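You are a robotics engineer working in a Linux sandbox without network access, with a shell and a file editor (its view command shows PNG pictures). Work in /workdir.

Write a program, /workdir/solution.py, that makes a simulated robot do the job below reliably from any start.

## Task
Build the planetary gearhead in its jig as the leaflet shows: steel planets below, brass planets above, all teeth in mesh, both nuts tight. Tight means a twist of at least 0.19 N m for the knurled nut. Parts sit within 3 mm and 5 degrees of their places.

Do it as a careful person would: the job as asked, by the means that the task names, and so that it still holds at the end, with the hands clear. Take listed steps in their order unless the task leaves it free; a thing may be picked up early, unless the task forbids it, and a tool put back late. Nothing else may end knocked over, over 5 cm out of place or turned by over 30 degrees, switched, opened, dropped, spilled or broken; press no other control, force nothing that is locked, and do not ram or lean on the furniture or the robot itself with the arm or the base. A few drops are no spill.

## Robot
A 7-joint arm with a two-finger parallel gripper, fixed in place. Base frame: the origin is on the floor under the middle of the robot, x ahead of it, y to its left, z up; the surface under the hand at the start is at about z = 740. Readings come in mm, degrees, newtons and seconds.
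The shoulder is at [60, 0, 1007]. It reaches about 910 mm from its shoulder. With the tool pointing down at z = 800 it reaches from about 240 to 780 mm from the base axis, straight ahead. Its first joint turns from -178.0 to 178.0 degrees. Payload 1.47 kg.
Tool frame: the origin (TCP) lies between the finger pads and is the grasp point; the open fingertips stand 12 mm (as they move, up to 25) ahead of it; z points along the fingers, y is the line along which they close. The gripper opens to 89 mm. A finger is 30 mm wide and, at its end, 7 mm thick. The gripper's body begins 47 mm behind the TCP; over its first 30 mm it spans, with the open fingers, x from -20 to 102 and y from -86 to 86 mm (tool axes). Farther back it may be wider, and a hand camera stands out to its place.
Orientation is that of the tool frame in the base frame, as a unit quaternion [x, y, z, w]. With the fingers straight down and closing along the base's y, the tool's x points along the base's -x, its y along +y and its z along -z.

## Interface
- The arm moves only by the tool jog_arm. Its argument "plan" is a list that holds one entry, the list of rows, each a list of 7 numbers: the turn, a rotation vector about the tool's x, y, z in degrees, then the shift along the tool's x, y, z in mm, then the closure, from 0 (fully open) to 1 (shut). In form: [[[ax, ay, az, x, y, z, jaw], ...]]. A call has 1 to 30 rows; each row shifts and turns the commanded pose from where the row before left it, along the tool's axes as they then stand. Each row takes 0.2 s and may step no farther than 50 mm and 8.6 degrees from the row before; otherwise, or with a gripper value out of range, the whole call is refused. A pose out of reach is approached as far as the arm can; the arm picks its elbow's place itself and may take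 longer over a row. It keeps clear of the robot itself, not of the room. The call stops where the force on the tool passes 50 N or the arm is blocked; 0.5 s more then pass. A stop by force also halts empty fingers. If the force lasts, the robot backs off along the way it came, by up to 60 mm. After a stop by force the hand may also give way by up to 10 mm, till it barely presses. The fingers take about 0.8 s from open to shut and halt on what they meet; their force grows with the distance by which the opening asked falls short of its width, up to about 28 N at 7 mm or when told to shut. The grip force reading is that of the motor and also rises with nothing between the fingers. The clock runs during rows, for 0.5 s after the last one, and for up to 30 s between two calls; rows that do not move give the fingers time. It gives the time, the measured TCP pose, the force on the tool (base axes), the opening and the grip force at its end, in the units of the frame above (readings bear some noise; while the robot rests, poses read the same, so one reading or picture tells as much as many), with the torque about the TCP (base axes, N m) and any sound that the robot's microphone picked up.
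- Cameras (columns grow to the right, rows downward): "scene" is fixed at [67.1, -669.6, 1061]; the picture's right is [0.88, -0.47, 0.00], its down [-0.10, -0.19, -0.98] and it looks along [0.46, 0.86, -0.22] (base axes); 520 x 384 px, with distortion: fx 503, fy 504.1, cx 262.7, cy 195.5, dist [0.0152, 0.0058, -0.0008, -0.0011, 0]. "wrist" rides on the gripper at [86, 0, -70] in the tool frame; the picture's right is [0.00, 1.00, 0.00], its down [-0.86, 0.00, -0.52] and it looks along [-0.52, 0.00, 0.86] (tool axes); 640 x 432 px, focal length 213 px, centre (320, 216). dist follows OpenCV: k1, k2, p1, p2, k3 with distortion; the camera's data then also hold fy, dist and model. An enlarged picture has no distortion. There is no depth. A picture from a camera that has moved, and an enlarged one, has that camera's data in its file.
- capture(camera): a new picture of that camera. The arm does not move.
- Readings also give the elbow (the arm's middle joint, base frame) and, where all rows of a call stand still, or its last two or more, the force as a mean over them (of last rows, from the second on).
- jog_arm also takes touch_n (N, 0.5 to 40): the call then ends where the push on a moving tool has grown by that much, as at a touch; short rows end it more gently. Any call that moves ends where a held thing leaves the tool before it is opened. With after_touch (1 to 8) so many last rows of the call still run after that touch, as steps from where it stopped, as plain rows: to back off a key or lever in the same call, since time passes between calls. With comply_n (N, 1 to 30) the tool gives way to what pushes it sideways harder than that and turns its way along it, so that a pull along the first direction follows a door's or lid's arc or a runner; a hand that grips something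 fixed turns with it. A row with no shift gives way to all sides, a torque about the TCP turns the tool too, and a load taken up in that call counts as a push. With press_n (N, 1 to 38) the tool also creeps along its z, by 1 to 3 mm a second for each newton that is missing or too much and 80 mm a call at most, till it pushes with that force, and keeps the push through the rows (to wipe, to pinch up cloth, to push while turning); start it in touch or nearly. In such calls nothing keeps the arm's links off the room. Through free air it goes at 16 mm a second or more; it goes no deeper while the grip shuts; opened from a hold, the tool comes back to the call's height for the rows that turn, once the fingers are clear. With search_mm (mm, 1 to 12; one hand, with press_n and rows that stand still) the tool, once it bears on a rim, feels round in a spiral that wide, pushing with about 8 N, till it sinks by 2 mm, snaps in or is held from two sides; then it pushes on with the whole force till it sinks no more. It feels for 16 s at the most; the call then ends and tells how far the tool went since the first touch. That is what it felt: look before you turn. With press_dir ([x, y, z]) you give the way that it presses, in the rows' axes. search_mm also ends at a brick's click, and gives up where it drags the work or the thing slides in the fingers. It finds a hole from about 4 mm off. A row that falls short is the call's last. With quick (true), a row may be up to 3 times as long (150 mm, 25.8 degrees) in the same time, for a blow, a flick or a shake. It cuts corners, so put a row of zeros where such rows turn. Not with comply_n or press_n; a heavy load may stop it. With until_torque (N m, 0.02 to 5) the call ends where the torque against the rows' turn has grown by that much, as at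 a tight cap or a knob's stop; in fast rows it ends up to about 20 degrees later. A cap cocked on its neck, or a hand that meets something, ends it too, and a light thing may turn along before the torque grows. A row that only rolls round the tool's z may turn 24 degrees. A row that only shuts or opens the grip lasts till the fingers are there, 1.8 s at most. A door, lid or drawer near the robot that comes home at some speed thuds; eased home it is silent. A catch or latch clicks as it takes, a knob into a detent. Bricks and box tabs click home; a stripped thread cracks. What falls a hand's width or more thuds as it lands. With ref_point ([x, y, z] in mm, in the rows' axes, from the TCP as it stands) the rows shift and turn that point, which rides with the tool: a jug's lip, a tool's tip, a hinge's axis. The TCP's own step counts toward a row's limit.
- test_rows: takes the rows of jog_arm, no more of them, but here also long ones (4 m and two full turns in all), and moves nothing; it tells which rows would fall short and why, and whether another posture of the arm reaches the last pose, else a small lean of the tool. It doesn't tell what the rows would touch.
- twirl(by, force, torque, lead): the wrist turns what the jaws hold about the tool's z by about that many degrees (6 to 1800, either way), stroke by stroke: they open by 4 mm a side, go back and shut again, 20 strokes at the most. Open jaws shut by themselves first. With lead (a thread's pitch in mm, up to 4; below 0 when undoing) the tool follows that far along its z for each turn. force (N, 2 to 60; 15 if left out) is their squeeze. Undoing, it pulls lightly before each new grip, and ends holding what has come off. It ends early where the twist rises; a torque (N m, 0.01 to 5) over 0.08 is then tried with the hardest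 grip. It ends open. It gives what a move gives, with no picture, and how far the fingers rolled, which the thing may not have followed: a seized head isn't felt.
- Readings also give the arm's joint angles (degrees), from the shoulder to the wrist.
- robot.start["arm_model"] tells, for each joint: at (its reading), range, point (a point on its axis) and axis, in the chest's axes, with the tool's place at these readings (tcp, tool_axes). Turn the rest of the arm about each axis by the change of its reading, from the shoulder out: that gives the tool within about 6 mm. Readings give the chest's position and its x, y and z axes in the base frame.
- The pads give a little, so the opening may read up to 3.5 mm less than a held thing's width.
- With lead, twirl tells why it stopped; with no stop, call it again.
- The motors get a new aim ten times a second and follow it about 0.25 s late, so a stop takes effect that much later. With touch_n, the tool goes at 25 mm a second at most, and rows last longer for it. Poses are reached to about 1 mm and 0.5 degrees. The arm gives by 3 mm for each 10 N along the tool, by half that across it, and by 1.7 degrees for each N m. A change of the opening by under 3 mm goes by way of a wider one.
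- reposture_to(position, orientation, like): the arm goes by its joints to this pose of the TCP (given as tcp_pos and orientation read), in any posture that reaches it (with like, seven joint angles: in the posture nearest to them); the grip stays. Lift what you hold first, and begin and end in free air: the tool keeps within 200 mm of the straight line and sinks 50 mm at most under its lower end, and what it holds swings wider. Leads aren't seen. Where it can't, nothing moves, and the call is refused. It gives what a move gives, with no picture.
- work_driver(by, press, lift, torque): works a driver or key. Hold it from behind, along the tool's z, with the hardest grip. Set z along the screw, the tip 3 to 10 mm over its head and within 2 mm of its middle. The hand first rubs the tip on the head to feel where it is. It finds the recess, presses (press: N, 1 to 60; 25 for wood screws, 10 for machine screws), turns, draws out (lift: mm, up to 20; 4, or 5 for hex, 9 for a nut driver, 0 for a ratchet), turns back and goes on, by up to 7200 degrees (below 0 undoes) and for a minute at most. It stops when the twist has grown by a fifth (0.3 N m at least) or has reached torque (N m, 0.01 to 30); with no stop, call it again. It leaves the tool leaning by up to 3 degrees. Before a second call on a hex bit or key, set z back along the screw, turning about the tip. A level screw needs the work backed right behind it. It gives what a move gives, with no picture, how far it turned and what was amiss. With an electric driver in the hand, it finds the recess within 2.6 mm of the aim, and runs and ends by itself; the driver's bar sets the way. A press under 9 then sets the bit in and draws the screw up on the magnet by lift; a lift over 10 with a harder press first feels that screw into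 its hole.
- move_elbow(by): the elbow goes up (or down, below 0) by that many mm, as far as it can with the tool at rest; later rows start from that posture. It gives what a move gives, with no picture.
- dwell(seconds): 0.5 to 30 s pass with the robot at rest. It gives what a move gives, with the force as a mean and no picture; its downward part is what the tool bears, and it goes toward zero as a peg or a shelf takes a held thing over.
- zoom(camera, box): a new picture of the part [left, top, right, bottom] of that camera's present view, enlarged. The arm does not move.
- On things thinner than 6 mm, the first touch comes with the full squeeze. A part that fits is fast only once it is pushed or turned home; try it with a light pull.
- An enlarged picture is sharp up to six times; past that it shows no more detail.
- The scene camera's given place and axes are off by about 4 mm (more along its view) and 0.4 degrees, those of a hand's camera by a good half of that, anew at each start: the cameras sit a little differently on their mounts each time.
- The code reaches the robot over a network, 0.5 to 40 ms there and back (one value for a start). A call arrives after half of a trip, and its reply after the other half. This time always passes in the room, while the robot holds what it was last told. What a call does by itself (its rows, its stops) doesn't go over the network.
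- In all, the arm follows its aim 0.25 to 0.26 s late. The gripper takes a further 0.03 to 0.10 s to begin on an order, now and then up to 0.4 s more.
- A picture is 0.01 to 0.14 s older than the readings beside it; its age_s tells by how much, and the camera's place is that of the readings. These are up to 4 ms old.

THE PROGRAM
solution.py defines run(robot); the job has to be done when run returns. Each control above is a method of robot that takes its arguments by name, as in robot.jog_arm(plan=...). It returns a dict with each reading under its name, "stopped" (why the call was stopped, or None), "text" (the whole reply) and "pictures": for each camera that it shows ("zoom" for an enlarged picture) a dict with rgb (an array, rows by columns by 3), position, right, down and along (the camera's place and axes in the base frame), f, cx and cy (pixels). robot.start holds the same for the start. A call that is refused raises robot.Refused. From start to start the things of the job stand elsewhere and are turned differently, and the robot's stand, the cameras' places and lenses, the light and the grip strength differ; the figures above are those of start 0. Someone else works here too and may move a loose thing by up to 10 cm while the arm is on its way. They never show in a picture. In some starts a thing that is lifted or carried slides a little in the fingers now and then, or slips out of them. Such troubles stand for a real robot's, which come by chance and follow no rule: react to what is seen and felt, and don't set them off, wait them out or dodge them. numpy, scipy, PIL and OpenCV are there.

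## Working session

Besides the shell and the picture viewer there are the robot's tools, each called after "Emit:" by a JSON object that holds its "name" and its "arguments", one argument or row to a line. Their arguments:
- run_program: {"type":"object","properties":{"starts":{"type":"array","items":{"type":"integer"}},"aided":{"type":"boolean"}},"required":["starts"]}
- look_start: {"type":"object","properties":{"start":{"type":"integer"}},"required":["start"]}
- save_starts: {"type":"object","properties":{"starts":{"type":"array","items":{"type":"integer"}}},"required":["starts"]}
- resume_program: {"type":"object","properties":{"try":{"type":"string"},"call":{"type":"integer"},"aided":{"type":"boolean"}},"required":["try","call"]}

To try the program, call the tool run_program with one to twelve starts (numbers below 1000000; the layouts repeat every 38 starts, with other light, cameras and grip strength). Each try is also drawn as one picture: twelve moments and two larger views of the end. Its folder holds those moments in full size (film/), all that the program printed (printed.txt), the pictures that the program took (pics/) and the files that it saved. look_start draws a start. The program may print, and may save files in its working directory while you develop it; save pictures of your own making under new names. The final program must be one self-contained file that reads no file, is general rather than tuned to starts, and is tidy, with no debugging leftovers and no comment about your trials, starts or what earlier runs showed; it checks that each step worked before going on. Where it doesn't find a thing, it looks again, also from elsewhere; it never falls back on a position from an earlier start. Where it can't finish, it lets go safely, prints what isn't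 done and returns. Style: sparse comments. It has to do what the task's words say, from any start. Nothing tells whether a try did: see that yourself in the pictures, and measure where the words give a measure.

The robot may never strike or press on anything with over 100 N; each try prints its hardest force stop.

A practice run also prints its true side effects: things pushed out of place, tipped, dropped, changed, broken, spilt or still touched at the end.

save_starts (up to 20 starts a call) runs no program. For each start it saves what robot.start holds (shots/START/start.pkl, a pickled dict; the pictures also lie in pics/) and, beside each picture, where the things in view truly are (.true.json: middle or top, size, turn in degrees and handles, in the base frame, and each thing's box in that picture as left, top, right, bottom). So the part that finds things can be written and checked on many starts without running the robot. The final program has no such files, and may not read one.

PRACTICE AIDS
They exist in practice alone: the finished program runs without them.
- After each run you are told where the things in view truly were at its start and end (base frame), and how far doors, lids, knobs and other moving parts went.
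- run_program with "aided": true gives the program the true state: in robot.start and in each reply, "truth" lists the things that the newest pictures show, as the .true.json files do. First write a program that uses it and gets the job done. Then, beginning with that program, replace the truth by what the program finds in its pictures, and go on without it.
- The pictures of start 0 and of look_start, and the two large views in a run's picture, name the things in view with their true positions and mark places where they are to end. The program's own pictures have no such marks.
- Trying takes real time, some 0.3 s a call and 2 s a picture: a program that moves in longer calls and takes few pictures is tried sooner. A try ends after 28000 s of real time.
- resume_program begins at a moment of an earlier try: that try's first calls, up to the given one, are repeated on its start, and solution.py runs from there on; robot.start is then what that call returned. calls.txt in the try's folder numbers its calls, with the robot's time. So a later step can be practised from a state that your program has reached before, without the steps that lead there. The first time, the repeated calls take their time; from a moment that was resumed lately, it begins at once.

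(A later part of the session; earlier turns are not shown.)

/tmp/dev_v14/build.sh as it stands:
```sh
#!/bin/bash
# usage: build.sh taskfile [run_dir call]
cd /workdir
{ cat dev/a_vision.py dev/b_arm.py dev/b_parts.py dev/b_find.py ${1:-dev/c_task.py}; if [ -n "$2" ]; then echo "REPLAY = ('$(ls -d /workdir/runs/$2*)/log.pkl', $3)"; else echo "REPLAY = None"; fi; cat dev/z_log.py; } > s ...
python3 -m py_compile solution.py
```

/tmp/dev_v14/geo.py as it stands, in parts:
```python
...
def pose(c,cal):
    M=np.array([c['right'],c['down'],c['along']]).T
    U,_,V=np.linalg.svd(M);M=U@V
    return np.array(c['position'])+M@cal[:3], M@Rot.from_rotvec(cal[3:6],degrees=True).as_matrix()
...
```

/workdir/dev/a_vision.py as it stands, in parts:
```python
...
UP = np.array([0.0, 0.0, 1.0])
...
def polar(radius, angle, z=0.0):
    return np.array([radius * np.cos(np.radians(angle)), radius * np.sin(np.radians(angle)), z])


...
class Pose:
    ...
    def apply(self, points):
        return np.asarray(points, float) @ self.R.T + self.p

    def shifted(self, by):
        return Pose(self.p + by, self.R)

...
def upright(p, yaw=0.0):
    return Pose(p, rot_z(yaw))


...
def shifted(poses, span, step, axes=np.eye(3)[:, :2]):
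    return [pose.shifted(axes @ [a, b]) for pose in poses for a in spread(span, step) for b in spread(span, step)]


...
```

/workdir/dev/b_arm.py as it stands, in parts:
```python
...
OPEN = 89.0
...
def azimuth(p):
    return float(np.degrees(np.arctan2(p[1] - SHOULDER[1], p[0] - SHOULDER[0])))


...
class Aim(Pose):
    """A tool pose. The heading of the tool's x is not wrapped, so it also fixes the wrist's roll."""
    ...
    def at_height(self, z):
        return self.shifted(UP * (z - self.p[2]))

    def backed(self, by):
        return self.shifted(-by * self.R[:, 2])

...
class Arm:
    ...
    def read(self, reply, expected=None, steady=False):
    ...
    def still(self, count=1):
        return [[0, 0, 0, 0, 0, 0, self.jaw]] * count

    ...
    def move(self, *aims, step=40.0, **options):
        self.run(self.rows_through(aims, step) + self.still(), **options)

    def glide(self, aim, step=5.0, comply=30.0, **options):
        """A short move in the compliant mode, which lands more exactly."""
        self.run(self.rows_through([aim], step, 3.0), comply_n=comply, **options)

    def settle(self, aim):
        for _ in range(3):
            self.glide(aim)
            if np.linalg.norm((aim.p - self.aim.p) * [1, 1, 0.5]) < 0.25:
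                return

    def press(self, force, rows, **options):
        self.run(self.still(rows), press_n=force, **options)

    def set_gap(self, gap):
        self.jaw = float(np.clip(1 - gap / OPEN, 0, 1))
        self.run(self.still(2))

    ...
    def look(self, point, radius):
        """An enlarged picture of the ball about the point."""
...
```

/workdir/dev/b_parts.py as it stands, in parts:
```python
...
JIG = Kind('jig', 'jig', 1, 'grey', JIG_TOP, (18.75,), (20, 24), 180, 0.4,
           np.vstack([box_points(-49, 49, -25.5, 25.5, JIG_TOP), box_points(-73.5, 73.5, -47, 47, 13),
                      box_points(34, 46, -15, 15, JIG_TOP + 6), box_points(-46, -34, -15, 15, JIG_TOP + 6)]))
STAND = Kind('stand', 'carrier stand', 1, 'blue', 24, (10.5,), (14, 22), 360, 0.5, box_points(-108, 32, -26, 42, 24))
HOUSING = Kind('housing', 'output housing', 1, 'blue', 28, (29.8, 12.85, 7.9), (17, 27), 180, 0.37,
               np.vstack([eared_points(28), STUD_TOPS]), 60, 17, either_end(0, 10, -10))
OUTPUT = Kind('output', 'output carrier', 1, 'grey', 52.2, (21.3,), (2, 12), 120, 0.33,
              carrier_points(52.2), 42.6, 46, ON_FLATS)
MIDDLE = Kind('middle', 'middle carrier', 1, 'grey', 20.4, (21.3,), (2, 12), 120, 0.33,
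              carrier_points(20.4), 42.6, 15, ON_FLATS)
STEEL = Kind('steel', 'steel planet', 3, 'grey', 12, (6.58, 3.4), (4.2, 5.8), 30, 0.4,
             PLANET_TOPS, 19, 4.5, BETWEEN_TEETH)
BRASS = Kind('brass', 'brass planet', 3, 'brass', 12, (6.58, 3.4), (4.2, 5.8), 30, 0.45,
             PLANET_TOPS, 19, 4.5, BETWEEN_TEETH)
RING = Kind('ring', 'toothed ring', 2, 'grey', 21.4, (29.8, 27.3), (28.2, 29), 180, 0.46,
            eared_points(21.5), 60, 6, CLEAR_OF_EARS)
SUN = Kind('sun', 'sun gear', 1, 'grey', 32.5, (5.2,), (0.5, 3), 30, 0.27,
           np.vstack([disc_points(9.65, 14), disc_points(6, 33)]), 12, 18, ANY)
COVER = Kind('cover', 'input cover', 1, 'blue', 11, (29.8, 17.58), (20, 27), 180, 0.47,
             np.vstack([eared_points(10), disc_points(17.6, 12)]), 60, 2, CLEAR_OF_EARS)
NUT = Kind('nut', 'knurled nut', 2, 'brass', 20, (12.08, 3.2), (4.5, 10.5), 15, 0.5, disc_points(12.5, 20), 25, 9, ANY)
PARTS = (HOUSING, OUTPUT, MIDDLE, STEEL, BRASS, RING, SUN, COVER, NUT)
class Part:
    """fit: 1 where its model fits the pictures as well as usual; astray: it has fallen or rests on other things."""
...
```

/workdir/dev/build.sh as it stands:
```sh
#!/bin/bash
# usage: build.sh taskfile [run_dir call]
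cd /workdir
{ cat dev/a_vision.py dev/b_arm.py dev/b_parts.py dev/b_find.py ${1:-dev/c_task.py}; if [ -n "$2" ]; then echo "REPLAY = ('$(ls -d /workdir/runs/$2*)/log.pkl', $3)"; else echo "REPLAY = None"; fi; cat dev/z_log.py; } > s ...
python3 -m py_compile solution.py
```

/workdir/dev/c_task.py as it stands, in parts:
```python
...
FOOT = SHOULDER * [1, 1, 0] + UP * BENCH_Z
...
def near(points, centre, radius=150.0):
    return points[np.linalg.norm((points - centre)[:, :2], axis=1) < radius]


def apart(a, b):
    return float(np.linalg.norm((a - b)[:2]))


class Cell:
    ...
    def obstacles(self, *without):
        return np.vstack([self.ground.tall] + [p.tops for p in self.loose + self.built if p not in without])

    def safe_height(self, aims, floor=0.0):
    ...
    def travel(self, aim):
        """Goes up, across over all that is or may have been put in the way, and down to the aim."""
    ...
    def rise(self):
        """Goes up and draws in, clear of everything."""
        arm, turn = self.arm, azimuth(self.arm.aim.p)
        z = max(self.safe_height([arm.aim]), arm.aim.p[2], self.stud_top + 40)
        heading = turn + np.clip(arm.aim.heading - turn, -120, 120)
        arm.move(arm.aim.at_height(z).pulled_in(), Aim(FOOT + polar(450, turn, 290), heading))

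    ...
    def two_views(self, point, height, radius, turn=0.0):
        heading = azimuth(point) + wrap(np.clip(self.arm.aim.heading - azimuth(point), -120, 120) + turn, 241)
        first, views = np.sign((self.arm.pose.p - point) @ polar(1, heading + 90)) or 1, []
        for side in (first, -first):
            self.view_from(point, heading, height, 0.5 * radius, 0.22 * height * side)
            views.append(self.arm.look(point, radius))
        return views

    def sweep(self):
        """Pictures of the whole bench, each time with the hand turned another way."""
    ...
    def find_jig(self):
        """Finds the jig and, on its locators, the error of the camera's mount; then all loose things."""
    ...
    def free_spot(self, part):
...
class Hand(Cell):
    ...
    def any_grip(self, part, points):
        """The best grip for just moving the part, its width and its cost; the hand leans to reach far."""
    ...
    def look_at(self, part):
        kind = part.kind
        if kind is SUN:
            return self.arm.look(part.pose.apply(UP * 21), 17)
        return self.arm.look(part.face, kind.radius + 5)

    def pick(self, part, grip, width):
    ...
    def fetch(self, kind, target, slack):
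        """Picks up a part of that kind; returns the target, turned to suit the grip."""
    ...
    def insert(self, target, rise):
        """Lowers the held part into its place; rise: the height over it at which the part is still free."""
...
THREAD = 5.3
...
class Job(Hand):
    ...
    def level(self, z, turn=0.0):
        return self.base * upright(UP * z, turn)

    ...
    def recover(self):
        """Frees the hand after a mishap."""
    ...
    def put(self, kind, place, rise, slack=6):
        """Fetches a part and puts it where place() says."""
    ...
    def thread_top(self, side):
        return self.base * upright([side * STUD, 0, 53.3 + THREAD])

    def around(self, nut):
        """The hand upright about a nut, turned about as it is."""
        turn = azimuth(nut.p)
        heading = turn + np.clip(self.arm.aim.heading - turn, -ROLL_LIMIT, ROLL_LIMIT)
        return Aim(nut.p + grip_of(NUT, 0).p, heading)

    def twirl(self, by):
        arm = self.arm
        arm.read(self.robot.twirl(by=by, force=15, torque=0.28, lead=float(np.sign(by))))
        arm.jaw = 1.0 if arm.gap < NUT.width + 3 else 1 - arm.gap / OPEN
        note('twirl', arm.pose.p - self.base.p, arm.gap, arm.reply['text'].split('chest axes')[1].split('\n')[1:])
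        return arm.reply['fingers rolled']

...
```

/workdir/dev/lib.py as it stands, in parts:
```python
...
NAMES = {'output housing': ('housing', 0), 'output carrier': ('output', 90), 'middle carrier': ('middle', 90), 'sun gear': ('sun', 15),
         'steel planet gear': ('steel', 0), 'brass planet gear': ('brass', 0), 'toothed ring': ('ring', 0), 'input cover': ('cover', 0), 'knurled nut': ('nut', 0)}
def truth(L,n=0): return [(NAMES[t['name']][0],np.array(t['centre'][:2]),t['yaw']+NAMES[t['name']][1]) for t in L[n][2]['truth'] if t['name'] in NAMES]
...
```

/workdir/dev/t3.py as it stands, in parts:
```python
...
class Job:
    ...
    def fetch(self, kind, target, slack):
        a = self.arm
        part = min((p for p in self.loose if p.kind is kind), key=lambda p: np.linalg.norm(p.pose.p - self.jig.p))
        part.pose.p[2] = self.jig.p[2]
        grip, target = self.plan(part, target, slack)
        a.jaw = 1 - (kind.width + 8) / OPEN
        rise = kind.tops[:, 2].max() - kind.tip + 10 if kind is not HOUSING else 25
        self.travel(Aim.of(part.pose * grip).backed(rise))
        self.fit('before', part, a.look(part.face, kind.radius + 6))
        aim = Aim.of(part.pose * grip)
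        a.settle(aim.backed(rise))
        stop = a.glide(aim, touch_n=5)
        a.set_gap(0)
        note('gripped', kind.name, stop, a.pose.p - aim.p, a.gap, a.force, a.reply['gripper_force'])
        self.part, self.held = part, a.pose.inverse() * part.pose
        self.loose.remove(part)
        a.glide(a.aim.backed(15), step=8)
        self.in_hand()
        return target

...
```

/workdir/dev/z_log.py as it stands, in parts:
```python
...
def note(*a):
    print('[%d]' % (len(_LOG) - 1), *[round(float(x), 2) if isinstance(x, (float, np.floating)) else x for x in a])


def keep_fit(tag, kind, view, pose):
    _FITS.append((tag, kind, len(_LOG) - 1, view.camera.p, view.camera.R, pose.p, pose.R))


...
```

View /tmp/a.png

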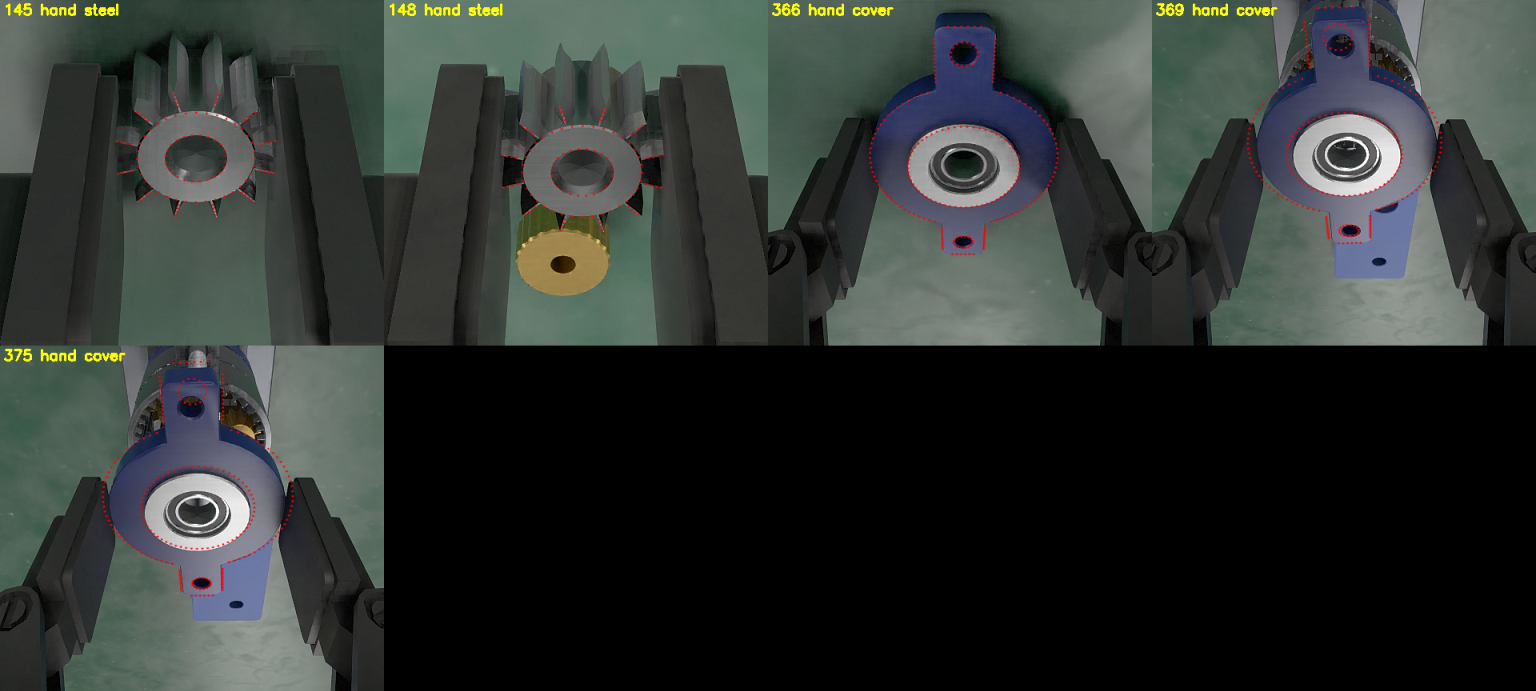

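```bash
cd /workdir && cat > dev/t5.py <<'E'
NAMES = {'output housing': (HOUSING, 0), 'output carrier': (OUTPUT, 90), 'middle carrier': (MIDDLE, 90), 'sun gear': (SUN, 15),
         'steel planet gear': (STEEL, 0), 'brass planet gear': (BRASS, 0), 'toothed ring': (RING, 0), 'input cover': (COVER, 0), 'knurled nut': (NUT, 0)}


class Trial(Job):
    def measure_stage(self, views, *pins):
        pass

    def truths(self, kind, scene=True):
        reply = self.robot.capture(camera='scene') if scene else self.arm.reply
        return [t for t in reply['truth'] if t['name'] in NAMES and NAMES[t['name']][0] is kind]

    def nut_state(self, top):
        t = min(self.truths(NUT, False), key=lambda t: apart(np.array(t['centre']), top.p))
        return t['yaw'], t['centre'][2]

    def manual(self, top, depth, steps=8):
        arm = self.arm
        place = top.shifted(-UP * (THREAD + depth))
        arm.set_gap(NUT.width + 10)
        aim = Aim(self.around(place).p, azimuth(top.p) + 40)
        arm.settle(aim)
        arm.set_gap(0)
        out = []
        for _ in range(steps):
            arm.run([[0, 0, 5, 0, 0, 0, 1]] + arm.still(2))
            out.append((arm.reply['moment'][2], self.nut_state(top)[0]))
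        note('manual', depth, out, arm.force, arm.gap, arm.reply['gripper_force'])
        arm.set_gap(NUT.width + 10)
        note('opened', arm.reply['moment'], self.nut_state(top))

    def spin(self, top, **k):
        self.arm.read(self.robot.twirl(**k))
        self.arm.jaw = 1 - self.arm.gap / OPEN
        note('twirl', k, self.nut_state(top), self.arm.reply['t'], self.arm.reply['text'].split('chest axes')[1].split('\n')[1:])
        return self.arm.stopped

    def nuts(self):
        arm = self.arm
        housing = self.put(HOUSING, lambda: self.jig.shifted(UP * 26), 22)
        self.base = upright(housing.pose.apply(UP * 28), housing.pose.yaw)
        self.put(RING, lambda: self.level(0), 72)
        self.put(RING, lambda: self.level(21.5), 51)
        self.put(COVER, lambda: self.level(43), 29)
        for side, force in ((1, 15), (-1, 6)):
            top = self.thread_top(side)
            for _ in range(3):
                try:
                    self.insert(self.fetch(NUT, top, 8), 14)
                    break
                except Trouble as trouble:
                    note('TROUBLE', trouble)
                    self.recover()
            arm.press(5, 6, comply_n=1)
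            self.look_at(self.part)
            self.built.append(Part(NUT, top.shifted(-UP * THREAD)))
            self.part = None
            note('start', self.nut_state(top))
            for _ in range(4):
                if self.spin(top, by=1800, force=force, torque=0.28 if side == 1 else 0.12, lead=1.0):
                    break
            self.manual(top, 0)
            self.manual(top, 0)
            self.manual(top, 6)
            for roll, count in ((6, 10), (20, 3)):
                arm.settle(Aim(arm.aim.p, azimuth(top.p) + 40))
                arm.set_gap(0)
                arm.run([[0, 0, roll, 0, 0, 0, 1]] * count, until_torque=0.22)
                note('until', roll, arm.reply['moment'], arm.pose.heading - azimuth(top.p) - 40, self.nut_state(top), arm.stopped)
                arm.set_gap(NUT.width + 10)
            self.spin(top, by=200, force=60, torque=0.4, lead=1.0)
            self.manual(top, 3)
            arm.glide(arm.aim.backed(25), step=7)

    def drops(self):
        arm, rng = self.arm, np.random.default_rng(int(self.jig.p[0] + 7 * self.jig.p[1]) % 9999)
        for kind in (SUN, OUTPUT, STEEL, NUT, MIDDLE, BRASS, STEEL, BRASS, NUT, STEEL, BRASS, RING, COVER, HOUSING, RING):
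            for attempt in range(3):
                try:
                    parts = [p for p in self.loose if p.kind is kind and not p.astray]
                    if not parts:
                        break
                    part = min(parts, key=lambda p: apart(p.pose.p, self.jig.p))
                    grip, width, cost = self.any_grip(part, near(self.obstacles(part), part.pose.p, 220))
                    if cost > 3:
                        part.astray = True
                        continue
                    self.pick(part, grip, width)
                    others = self.truths(kind)
                    site = self.free_spot(part)
                    if rng.random() < 0.35:
                        things = [p for p in self.loose + self.built if p.kind in (STAND, JIG, RING, COVER) and apart(p.pose.p, FOOT) < 620]
                        thing = things[rng.integers(len(things))]
                        site = thing.pose.apply(np.r_[rng.uniform(-1, 1, 2) * [45, 30] - [40 * (thing.kind is STAND), 0], 0])
                    lean = (0, 35, 60)[attempt]
                    aim = Aim(site, azimuth(site), polar(-lean, azimuth(site) + 90))
                    height = (rng.choice([45, 70, 120]) if not attempt else 70) + (self.hold.pose.p[2])
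                    aim = aim.at_height(self.bench + height)
                    aim = aim.at_height(max(aim.p[2], self.safe_height([aim]) + (20 if lean else 0)))
                    self.travel(aim)
                    step = arm.aim.R.T @ polar(20, rng.uniform(0, 360))
                    height = self.part.pose.p[2] - self.bench
                    site = self.part.pose.p
                    arm.jaw = 1 - (arm.gap + 20) / OPEN
                    self.part = None
                    arm.run([[0, 0, 0, *step, 1]] + [[0, 0, 0, *step, arm.jaw]] * 2 + arm.still(8))
                    arm.move(Aim(arm.aim.p + UP * 50, arm.aim.heading))
                    arm.look(site * [1, 1, 0] + UP * self.bench, 200)
                    now = [t for t in self.truths(kind) if not any(t['centre'] == o['centre'] for o in others)]
                    if not now:
                        note('DROP gone', kind.name)
                        break
                    t = min(now, key=lambda t: apart(np.array(t['centre']), site))
                    centre = np.array(t['centre'])
                    foot = centre[2] - t['size'][2] / 2
                    astray = t['tilt'] > 3 or foot > self.bench + 2
                    note('DROP', kind.name, 'lean', lean, 'height', height, 'moved', apart(centre, site), t['centre'], 'tilt', t['tilt'], 'yaw', t['yaw'], astray)
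                    self.loose.append(Part(kind, upright([*centre[:2], max(foot, self.bench)], t['yaw'] + NAMES[t['name']][1]), 1.0, astray))
                    if astray:
                        if apart(centre, FOOT) < 800 and centre[2] > 700:
                            point = centre + np.r_[rng.uniform(-8, 8, 2), 0]
                            views = self.two_views(point, 190, kind.radius + 35) + self.two_views(point, 190, kind.radius + 35, 90)
                            keep_fit('drop', kind.name, views[-1], upright(centre, t['tilt']))
                        break
                except Trouble as trouble:
                    note('TROUBLE', trouble)
                    if self.part:
                        self.recover()
        for _ in range(2):
            views = self.sweep()
            keep_fit('sweep', 'jig', views[-1], self.jig)


def run(robot):
    job = Trial(robot)
    job.find_jig()
    if apart(job.jig.p, np.array([640, 100, 0])) < 5 and any(p.pose.p[0] > 850 for p in job.loose):
        job.nuts()
    else:
        job.drops()
    job.rise()


E
cat dev/c_task.py dev/t5.py > /tmp/task.py && dev/build.sh /tmp/task.py && python3 dev/undef.py
```

```text
(no output)
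```

Emit:
{"name": "run_program", "arguments": {
  "starts": [6,0,9,13],
  "aided": true
}}

```text
start 6: the program ran to its end; ended at 952 s after 399 calls; force stops 0; side effects: none; picture: runs/016_start6/film.png
truly, at the start (base frame, mm): output housing middle [712.0, 275.0, 788.0], turned -103.0 degrees; output carrier middle [538.0, 445.0, 772.0], turned -13.0 degrees; middle carrier middle [639.0, -8.0, 756.0], turned 62.0 degrees; sun gear middle [590.0, 404.0, 756.0], turned 81.0 degrees; steel planet gear middle [715.0, -19.0, 746.0], turned 82.0 degrees; steel planet gear middle [554.0, -99.0, 746.0], turned -148.0 degrees; steel planet gear middle [860.0, -23.0, 746.0], turned -13.0 degrees; toothed ring middle [410.0, -108.0, 751.0], turned -14.0 degrees; brass planet gear middle [562.0, -43.0, 746.0], turned 21.0 degrees; brass planet gear middle [759.0, -218.0, 746.0], turned -1.0 degrees; brass planet gear middle [442.0, 64.0, 746.0], turned 163.0 degrees; toothed ring middle [733.0, -135.0, 751.0], turned 3.0 degrees; input cover middle [483.0, 181.0, 746.0], turned 147.0 degrees; knurled nut middle [515.0, -269.0, 750.0], turned 91.0 degrees; knurled nut middle [778.0, 167.0, 750.0], turned -148.0 degrees
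truly, at the end (base frame, mm): output housing middle [640.0, 100.0, 813.0], turned -91.0 degrees; output carrier middle [538.0, 445.0, 772.0], turned -13.0 degrees; middle carrier middle [639.0, -8.0, 756.0], turned 62.0 degrees; sun gear middle [590.0, 404.0, 756.0], turned 81.0 degrees; steel planet gear middle [715.0, -19.0, 746.0], turned 82.0 degrees; steel planet gear middle [554.0, -99.0, 746.0], turned -148.0 degrees; steel planet gear middle [860.0, -23.0, 746.0], turned -13.0 degrees; toothed ring middle [640.0, 100.0, 805.0], turned 89.0 degrees; brass planet gear middle [562.0, -43.0, 746.0], turned 21.0 degrees; brass planet gear middle [759.0, -218.0, 746.0], turned -1.0 degrees; brass planet gear middle [442.0, 64.0, 746.0], turned 163.0 degrees; toothed ring middle [640.0, 101.0, 826.0], turned 89.0 degrees; input cover middle [640.0, 101.0, 843.0], turned -91.0 degrees; knurled nut middle [640.0, 60.0, 857.0], turned 110.0 degrees; knurled nut middle [640.0, 140.0, 857.0], turned 130.0 degrees; carrier stand middle [615.0, 295.0, 752.0], turned -90.0 degrees
200.0', 'strokes: 3']
[308] manual 3 [(0.13, 131.0), (0.14, 131.0), (0.17, 131.0), (0.12, 131.0), (0.14, 130.0), (0.16, 130.0), (0.16, 130.0), (0.11, 130.0)] [-0.28 -0.64 -0.12] 24.9 23.0
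[309] opened [-0.01, 0.0, 0.03] (130.0, 857.0)
[314] stock 11 [] nut 0.97
[314] plan nut 0.01 0.0 315 0 -30
[316] before nut [ 514.8  -269.29  740.34] [-0.39  0.23  0.  ] 9.97 fit 0.97
[321] gripped [ 0.02 -0.14  0.31] 24.9 [ 0.19 -0.06  0.14]
[322] hold nut [ 0.43  0.2  -0.  ] 1.01
[325] hand nut [ 0.01  0.   -0.  ] [-0.03 -0.01  0.01] crisp 1.1 gap 24.9
[326] above [ 0.13  0.14 -0.07] [-0.01 -0.14  0.  ]
[327] insert nut 5.83 [ 0.14 -0.68  5.83] [-0.7 -0.4 -0.1]  the force on the tool changed by
[328] press {'comply_n': 1} -0.37 [-0.12 -0.93 -0.37] [-1.46 -0.41  4.11] 
[329] hand nut [-0.01  0.   -0.  ] [-0.02 -0.    0.01] crisp 1.11 gap 24.9
[331] start (143.0, 863.0)
[332] twirl {'by': 1800, 'force': 6, 'torque': 0.12, 'lead': 1.0} (134.0, 860.0) 764.2 ['fingers rolled: 1090.0', 'strokes: 7']
[333] twirl {'by': 1800, 'force': 6, 'torque': 0.12, 'lead': 1.0} (133.0, 857.0) 840.1 ['fingers rolled: 1031.0', 'strokes: 8', 'stopped: the twist at the wrist rose to the torque asked for']
[347] manual 0 [(0.04, 128.0), (0.11, 126.0), (0.08, 125.0), (0.09, 125.0), (0.14, 125.0), (0.1, 124.0), (0.09, 124.0), (0.07, 124.0)] [ 0.34 -2.88  0.01] 24.7 22.8
[348] opened [0.01, 0.01, -0.01] (124.0, 857.0)
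[359] manual 0 [(0.09, 124.0), (0.12, 121.0), (0.09, 119.0), (0.06, 119.0), (0.07, 119.0), (0.14, 118.0), (0.11, 118.0), (0.13, 118.0)] [ 0.89 -2.13 -0.03] 24.8 22.8
[360] opened [-0.01, -0.01, -0.02] (118.0, 857.0)
[371] manual 6 [(0.06, 118.0), (0.15, 118.0), (0.13, 117.0), (0.13, 117.0), (0.08, 117.0), (0.09, 117.0), (0.09, 116.0), (0.16, 116.0)] [ 0.97 -2.08 -0.16] 24.7 23.0
[372] opened [-0.01, 0.02, 0.01] (116.0, 857.0)
[376] until 6 [0.02, -0.02, -0.09] -14.47 (117.0, 857.0) stopped in row 3: the torque grew by the amount asked; the commanded pose is now the measured one
[380] until 20 [0.03, 0.01, -0.13] -19.2 (117.0, 857.0) stopped in row 3: the torque grew by the amount asked; the commanded pose is now the measured one
[382] twirl {'by': 200, 'force': 60, 'torque': 0.4, 'lead': 1.0} (111.0, 857.0) 919.9 ['fingers rolled: 200.0', 'strokes: 2']
[396] manual 3 [(0.09, 111.0), (0.09, 111.0), (0.13, 111.0), (0.15, 111.0), (0.12, 110.0), (0.06, 110.0), (0.16, 110.0), (0.12, 110.0)] [ 0.1  -0.92  0.17] 24.9 23.3
[397] opened [0.02, -0.02, 0.0] (110.0, 857.0)
real 1906 s, cpu 155

start 0: the program ran to its end; ended at 711 s after 573 calls; force stops 0; side effects: none; picture: runs/016_start0/film.png
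truly, at the start (base frame, mm): output housing middle [394.0, 302.0, 788.0], turned -163.0 degrees; output carrier middle [596.0, 5.0, 772.0], turned -130.0 degrees; middle carrier middle [599.0, -119.0, 756.0], turned -18.0 degrees; sun gear middle [396.0, 119.0, 756.0], turned -110.0 degrees; steel planet gear middle [732.0, 148.0, 746.0], turned -15.0 degrees; steel planet gear middle [704.0, 68.0, 746.0], turned 79.0 degrees; steel planet gear middle [703.0, -39.0, 746.0], turned 6.0 degrees; toothed ring middle [629.0, 120.0, 751.0], turned 81.0 degrees; brass planet gear middle [677.0, -177.0, 746.0], turned -111.0 degrees; brass planet gear middle [562.0, -109.0, 746.0], turned 31.0 degrees; brass planet gear middle [704.0, -132.0, 746.0], turned -23.0 degrees; toothed ring middle [387.0, 17.0, 751.0], turned -75.0 degrees; input cover middle [452.0, -150.0, 746.0], turned -49.0 degrees; knurled nut middle [543.0, -207.0, 750.0], turned 134.0 degrees; knurled nut middle [670.0, -84.0, 750.0], turned 48.0 degrees; carrier stand middle [515.0, 245.0, 752.0], turned -90.0 degrees
truly, at the end (base frame, mm): output housing middle [473.0, -393.0, 785.0], turned 142.0 degrees; output carrier middle [542.0, 260.0, 796.0], turned -94.0 degrees; middle carrier middle [682.0, -332.0, 756.0], turned -177.0 degrees; sun gear middle [382.0, 151.0, 749.0], turned -53.0 degrees; steel planet gear middle [464.0, 7.0, 746.0], turned -29.0 degrees; steel planet gear middle [718.0, -11.0, 746.0], turned 121.0 degrees; steel planet gear middle [535.0, 208.0, 770.0], turned -19.0 degrees; toothed ring middle [553.0, -136.0, 751.0], turned 7.0 degrees; brass planet gear middle [400.0, -154.0, 746.0], turned 19.0 degrees; brass planet gear middle [620.0, 162.0, 750.0], turned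 80.0 degrees; brass planet gear middle [358.0, -129.0, 750.0], turned -103.0 degrees; toothed ring middle [407.0, -374.0, 751.0], turned -84.0 degrees; input cover middle [359.0, -401.0, 757.0], turned -66.0 degrees; knurled nut middle [497.0, -232.0, 750.0], turned -5.0 degrees; knurled nut middle [611.0, -216.0, 753.0], turned -41.0 degrees
ng [629.45 120.98 739.99] [ 0.48 -0.87 -0.  ] 0.13 fit 1.41
[394] gripped [ 0.12 -0.35 -0.12] 60.0 [0.15 0.04 0.13]
[395] hold ring [ 0.26  0.23 -0.  ] 1.19
[402] DROP ring lean 0 height 43.77 moved 57.93 [693.0, -135.0, 751.0] tilt 0 yaw 16.0 False
[404] before ring [387.61  18.66 739.99] [ 0.11 -0.85  0.  ] -0.16 fit 1.11
[409] gripped [0.06 0.05 0.22] 59.9 [ 0.11 -0.24  0.55]
[410] hold ring [-0.27 -0.09 -0.01] 0.95
[417] DROP ring lean 35 height 76.17 moved 57.01 [407.0, -374.0, 751.0] tilt 0 yaw -84.0 False
[419] before ring [ 692.65 -133.55  740.  ] [-0.35  1.45  0.  ] -0.09 fit 1.15
[422] gripped [-0.28 -0.53  0.61] 59.9 [0.62 0.69 0.12]
[423] hold ring [-0.41  0.57 -0.01] 0.95
[430] DROP ring lean 60 height 101.19 moved 66.68 [453.0, -492.0, 751.0] tilt 0 yaw -14.0 False
[432] before cover [ 452.27 -148.56  739.98] [-0.29 -1.08  0.  ] -0.11 fit 1.16
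[436] gripped [-0.2  -0.02 -0.26] 60.2 [-0.13 -0.06  0.09]
[437] hold cover [ 0.16  0.16 -0.01] 1.06
[444] DROP cover lean 0 height 44.2 moved 33.17 [496.0, -140.0, 746.0] tilt 0 yaw -37.0 False
[446] before cover [ 496.19 -138.67  740.  ] [ 0.19  1.33 -0.  ] -0.38 fit 1.12
[449] gripped [ 0.09 -0.31  0.72] 60.1 [-0.13  0.11  0.35]
[450] hold cover [-0.11  0.36 -0.  ] 1.05
[457] DROP cover lean 35 height 73.96 moved 26.99 [530.0, -102.0, 746.0] tilt 0 yaw -40.0 False
[459] before cover [ 529.94 -101.04  740.  ] [-0.06  0.96  0.  ] 0.2 fit 1.12
[462] gripped [-0.16  0.06  0.31] 59.9 [ 0.   -0.4  -0.08]
[463] hold cover [ 0.36  0.08 -0.  ] 1.06
[470] DROP cover lean 60 height 97.63 moved 43.36 [359.0, -401.0, 757.0] tilt 23 yaw -66.0 True
[472] unwound [-53.1, -4.9, 0.8, 112.0, -0.2, 73.0, -3.3]
[482] before housing [394.41 302.91 739.99] [ 0.38 -0.42  0.  ] -0.04 fit 1.41
[485] gripped [-0.56 -0.39 -0.76] 5.4 [0.05 0.02 0.14]
[486] hold housing [-0.52  0.05 -0.  ] 1.32
[493] DROP housing lean 0 height 44.93 moved 65.92 [473.0, -393.0, 785.0] tilt 46 yaw 142.0 True
[503] before ring [ 453.58 -490.76  740.  ] [0.58 1.24 0.  ] 0.25 fit 1.24
[506] gripped [-0.01 -0.03  0.31] 60.0 [0.02 0.08 0.3 ]
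[507] hold ring [-0.66 -0.11 -0.01] 1.06
[514] DROP ring lean 35 height 75.05 moved 59.03 [595.0, -144.0, 751.0] tilt 0 yaw 13.0 False
[516] before ring [ 595.49 -143.01  740.  ] [0.49 0.99 0.  ] -0.44 fit 1.08
[520] gripped [0.38 0.42 0.  ] 60.2 [-0.61 -0.73  0.25]
[521] hold ring [-0.37 -0.35 -0.01] 0.96
[528] DROP ring lean 60 height 80.9 moved 9.94 [553.0, -136.0, 751.0] tilt 0 yaw 7.0 False
real 1163 s, cpu 80

start 9: the program ran to its end; ended at 568 s after 435 calls; force stops 0; side effects: none; picture: runs/016_start9/film.png
truly, at the start (base frame, mm): output housing middle [764.0, 311.0, 788.0], turned 125.0 degrees; output carrier middle [654.0, 314.0, 772.0], turned -77.0 degrees; middle carrier middle [502.0, 344.0, 756.0], turned -76.0 degrees; sun gear middle [550.0, 448.0, 756.0], turned 111.0 degrees; steel planet gear middle [577.0, -278.0, 746.0], turned -135.0 degrees; steel planet gear middle [780.0, 44.0, 746.0], turned -21.0 degrees; steel planet gear middle [422.0, -37.0, 746.0], turned -49.0 degrees; toothed ring middle [714.0, 16.0, 751.0], turned 100.0 degrees; brass planet gear middle [412.0, -122.0, 746.0], turned -12.0 degrees; brass planet gear middle [628.0, -293.0, 746.0], turned -169.0 degrees; brass planet gear middle [501.0, 88.0, 746.0], turned -82.0 degrees; toothed ring middle [732.0, -121.0, 751.0], turned -49.0 degrees; input cover middle [385.0, 67.0, 746.0], turned 118.0 degrees; knurled nut middle [702.0, -310.0, 750.0], turned 61.0 degrees; knurled nut middle [452.0, -313.0, 750.0], turned -80.0 degrees; carrier stand middle [565.0, 195.0, 752.0], turned -90.0 degrees
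truly, at the end (base frame, mm): output housing middle [764.0, 311.0, 788.0], turned 125.0 degrees; output carrier middle [356.0, 58.0, 760.0], turned -81.0 degrees; middle carrier middle [480.0, 392.0, 756.0], turned -74.0 degrees; sun gear middle [405.0, 163.0, 749.0], turned 133.0 degrees; steel planet gear middle [553.0, -238.0, 750.0], turned -122.0 degrees; steel planet gear middle [349.0, 25.0, 746.0], turned -69.0 degrees; steel planet gear middle [493.0, -65.0, 750.0], turned -75.0 degrees; toothed ring middle [458.0, 270.0, 762.0], turned -143.0 degrees; brass planet gear middle [500.0, -11.0, 746.0], turned 171.0 degrees; brass planet gear middle [628.0, -293.0, 746.0], turned -169.0 degrees; brass planet gear middle [371.0, 29.0, 746.0], turned -95.0 degrees; toothed ring middle [402.0, 293.0, 751.0], turned 6.0 degrees; input cover middle [385.0, 67.0, 746.0], turned 118.0 degrees; knurled nut middle [615.0, -135.0, 750.0], turned 27.0 degrees; knurled nut middle [452.0, -337.0, 753.0], turned -62.0 degrees; carrier stand middle [565.0, 195.0, 752.0], turned -90.0 degrees
pped [ 0.29 -0.6   0.34] 24.7 [-0.09  0.12 -0.2 ]
[245] hold nut [-0.25  0.54 -0.  ] 1.09
[252] DROP nut lean 0 height 70.15 moved 22.96 [452.0, -337.0, 753.0] tilt 90 yaw -62.0 True
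[254] unwound [-38.7, -5.7, 0.6, 112.9, -0.1, 72.9, 0.7]
[264] before steel [781.34  43.98 740.07] [ 0.47 -1.49 -0.  ] 0.07 fit 1.68
[267] gripped [ 0.47 -0.26  0.18] 18.8 [ 0.09 -0.22  0.01]
[268] hold steel [-0.09  0.85  0.  ] 1.53
[275] DROP steel lean 0 height 63.96 moved 34.14 [349.0, 25.0, 746.0] tilt 0 yaw -69.0 False
[277] before steel [ 578.19 -277.63  740.07] [-0.42 -0.77  0.  ] -0.52 fit 1.69
[282] gripped [ 0.2   0.21 -0.57] 19.2 [ 0.36 -0.08  0.01]
[283] hold steel [-0.52 -0.17  0.  ] 1.66
[290] DROP steel lean 60 height 84.43 moved 39.24 [553.0, -238.0, 750.0] tilt 90 yaw -122.0 True
[292] unwound [-22.6, -5.6, -2.2, 112.8, -0.4, 72.8, 2.6]
[302] before brass [457.95 229.56 740.07] [-0.42 -0.44  0.  ] -0.22 fit 1.15
[305] gripped [-0.36  0.13 -0.27] 19.5 [ 0.02 -0.12  0.11]
[306] hold brass [-0.33 -0.22  0.  ] 1.21
[313] DROP brass lean 35 height 81.52 moved 83.85 [500.0, -11.0, 746.0] tilt 180 yaw 171.0 True
[315] unwound [-0.9, -6.0, -1.9, 113.2, -0.1, 72.7, -1.5]
[325] before ring [714.51  17.44 740.07] [-0.02 -0.13  0.  ] 0.09 fit 1.22
[328] gripped [-0.22 -0.06  0.99] 60.1 [ 0.64 -0.44  1.3 ]
[329] hold ring [-0.45  0.2  -0.01] 1.0
[336] DROP ring lean 0 height 69.91 moved 27.86 [470.0, -177.0, 751.0] tilt 0 yaw 111.0 False
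[338] before ring [ 732.9  -120.4   740.07] [-0.15 -0.58  0.  ] 0.08 fit 1.1
[342] gripped [0.39 0.29 0.69] 60.1 [-0.31 -0.38  0.29]
[343] hold ring [-0.1  -0.19 -0.01] 1.03
[350] DROP ring lean 35 height 75.28 moved 13.38 [402.0, 293.0, 751.0] tilt 0 yaw 6.0 False
[352] before ring [ 470.69 -176.13  740.07] [0.69 0.87 0.01] -0.1 fit 1.16
[356] gripped [ 0.09  0.01 -0.12] 59.9 [ 0.25 -0.18  0.03]
[357] hold ring [ 0.05 -0.25 -0.01] 0.97
[364] DROP ring lean 60 height 129.73 moved 86.48 [491.0, 63.0, 751.0] tilt 0 yaw -168.0 False
[365] TROUBLE the arm fell short of its aim (out of reach)
[366] TROUBLE the arm fell short of its aim (out of reach)
[367] TROUBLE the arm fell short of its aim (out of reach)
[369] before ring [491.41  63.35 740.07] [0.41 0.35 0.  ] 0.06 fit 1.07
[372] gripped [-0.12 -0.37 -0.31] 59.9 [-0.08 -0.31  0.67]
[373] hold ring [-0.18 -0.   -0.01] 1.02
[380] DROP ring lean 0 height 69.5 moved 23.46 [458.0, 270.0, 762.0] tilt 24 yaw -143.0 True
[382] unwound [31.3, 10.8, 1.0, 117.0, -0.3, 51.6, -3.2]
real 941 s, cpu 73

start 13: the program ran to its end; ended at 487 s after 370 calls; force stops 0; side effects: pg nut was dropped, not set down; pg nut was dropped, not set down; pg carrier mid was dropped, not set down; picture: runs/016_start13/film.png
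truly, at the start (base frame, mm): output housing middle [732.0, 298.0, 788.0], turned -68.0 degrees; output carrier middle [651.0, 97.0, 772.0], turned -39.0 degrees; middle carrier middle [412.0, 169.0, 756.0], turned -76.0 degrees; sun gear middle [738.0, 108.0, 756.0], turned -63.0 degrees; steel planet gear middle [489.0, -209.0, 746.0], turned -28.0 degrees; steel planet gear middle [473.0, -294.0, 746.0], turned 141.0 degrees; steel planet gear middle [681.0, -226.0, 746.0], turned 107.0 degrees; toothed ring middle [695.0, -105.0, 751.0], turned -58.0 degrees; brass planet gear middle [594.0, 206.0, 746.0], turned 116.0 degrees; brass planet gear middle [524.0, -299.0, 746.0], turned 166.0 degrees; brass planet gear middle [640.0, -332.0, 746.0], turned 158.0 degrees; toothed ring middle [319.0, 17.0, 751.0], turned -163.0 degrees; input cover middle [453.0, 64.0, 746.0], turned 53.0 degrees; knurled nut middle [578.0, -167.0, 750.0], turned 139.0 degrees; knurled nut middle [546.0, -96.0, 750.0], turned 111.0 degrees
truly, at the end (base frame, mm): output housing middle [638.0, 455.0, 770.0], turned -80.0 degrees; output carrier middle [440.0, 46.0, 765.0], turned 61.0 degrees; middle carrier middle [426.0, -43.0, 758.0], turned -127.0 degrees; sun gear middle [573.0, 195.0, 749.0], turned -92.0 degrees; steel planet gear middle [505.0, 302.0, 770.0], turned 15.0 degrees; steel planet gear middle [466.0, 125.0, 746.0], turned -180.0 degrees; toothed ring middle [472.0, 266.0, 771.0], turned 39.0 degrees; brass planet gear middle [598.0, 206.0, 746.0], turned 116.0 degrees; brass planet gear middle [524.0, -299.0, 746.0], turned 166.0 degrees; brass planet gear middle [640.0, -332.0, 746.0], turned 158.0 degrees; toothed ring middle [319.0, 17.0, 751.0], turned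 -163.0 degrees; input cover middle [453.0, 64.0, 746.0], turned 53.0 degrees; knurled nut middle [621.0, -177.0, 750.0], turned -101.0 degrees; knurled nut middle [470.0, 145.0, 752.0], turned 143.0 degrees; carrier stand middle [515.0, 245.0, 752.0], turned -90.0 degrees
before brass [593.74 205.78 740.09] [ 0.17 -1.74 -0.  ] 2.75 fit 0.26
[201] TROUBLE the brass planet is no longer where it was
[203] before nut [ 577.61 -164.97  740.09] [-0.21 -0.15  0.  ] 11.12 fit 0.96
[206] gripped [-0.16  0.27  0.17] 24.8 [0.29 0.16 0.28]
[207] hold nut [ 0.14 -0.22  0.  ] 1.07
[214] DROP nut lean 0 height 120.48 moved 47.72 [621.0, -177.0, 750.0] tilt 180 yaw -101.0 True
[224] before steel [ 472.81 -292.45  740.09] [-0.26 -0.34  0.  ] -0.35 fit 1.52
[227] gripped [-0.06 -0.45  0.16] 18.9 [-0.08 -0.13 -0.12]
[228] hold steel [-0.7   0.32  0.  ] 1.63
[235] DROP steel lean 0 height 70.95 moved 30.64 [466.0, 125.0, 746.0] tilt 0 yaw -180.0 False
[237] before brass [593.83 205.91 740.09] [ 0.27 -1.6   0.  ] 1.43 fit 0.31
[237] TROUBLE the brass planet is no longer where it was
[239] before brass [593.77 205.63 740.09] [ 0.2  -1.88 -0.  ] 2.62 fit 0.29
[239] TROUBLE the brass planet is no longer where it was
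[241] before brass [593.81 206.05 740.09] [ 0.24 -1.46  0.  ] 3.03 fit 0.27
[241] TROUBLE the brass planet is no longer where it was
[243] before ring [ 694.58 -103.81  740.09] [0.36 0.05 0.  ] 0.3 fit 1.28
[246] gripped [ 0.26 -0.09  0.12] 60.0 [-0.12 -0.3  -0.09]
[247] hold ring [ 0.15 -0.12 -0.01] 1.02
[254] DROP ring lean 0 height 121.04 moved 43.81 [638.0, -85.0, 751.0] tilt 0 yaw -9.0 False
[256] before ring [636.92 -83.51 740.1 ] [-1.08  1.49  0.  ] -0.5 fit 1.09
[259] gripped [ 0.03 -0.29  0.11] 59.9 [ 0.17 -0.11  0.13]
[260] hold ring [-0.13  0.39 -0.01] 1.0
[267] DROP ring lean 35 height 88.43 moved 40.07 [472.0, 266.0, 771.0] tilt 30 yaw 39.0 True
[269] unwound [36.1, -5.2, -1.3, 112.2, -0.2, 73.0, 6.0]
[279] before housing [731.63 298.83 740.09] [0.41 0.02 0.  ] 0.07 fit 1.43
[283] gripped [-0.69 -0.65  0.48] 5.6 [ 0.39 -0.18  0.02]
[284] hold housing [0.32 0.27 0.02] 1.32
[291] DROP housing lean 0 height 45.99 moved 21.09 [469.0, 445.0, 788.0] tilt 0 yaw -44.0 False
[293] before housing [468.35 446.19 740.5 ] [-0.65  1.19 -0.  ] -0.63 fit 1.47
[296] gripped [-0.17 -0.18  0.23] 5.6 [0.05 0.07 0.37]
[297] hold housing [ 0.26 -0.01  0.01] 1.31
[304] DROP housing lean 35 height 83.47 moved 25.05 [551.0, 468.0, 788.0] tilt 0 yaw -15.0 False
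[306] before housing [550.1 468.6 740.5] [-0.9  0.6 -0. ] -0.44 fit 1.41
[309] gripped [-0.1   0.06  0.53] 5.8 [-0.04 -0.11  0.01]
[310] hold housing [ 0.04 -0.61  0.01] 1.27
[317] DROP housing lean 60 height 126.05 moved 40.33 [638.0, 455.0, 770.0] tilt 90 yaw -80.0 True
real 811 s, cpu 71
```

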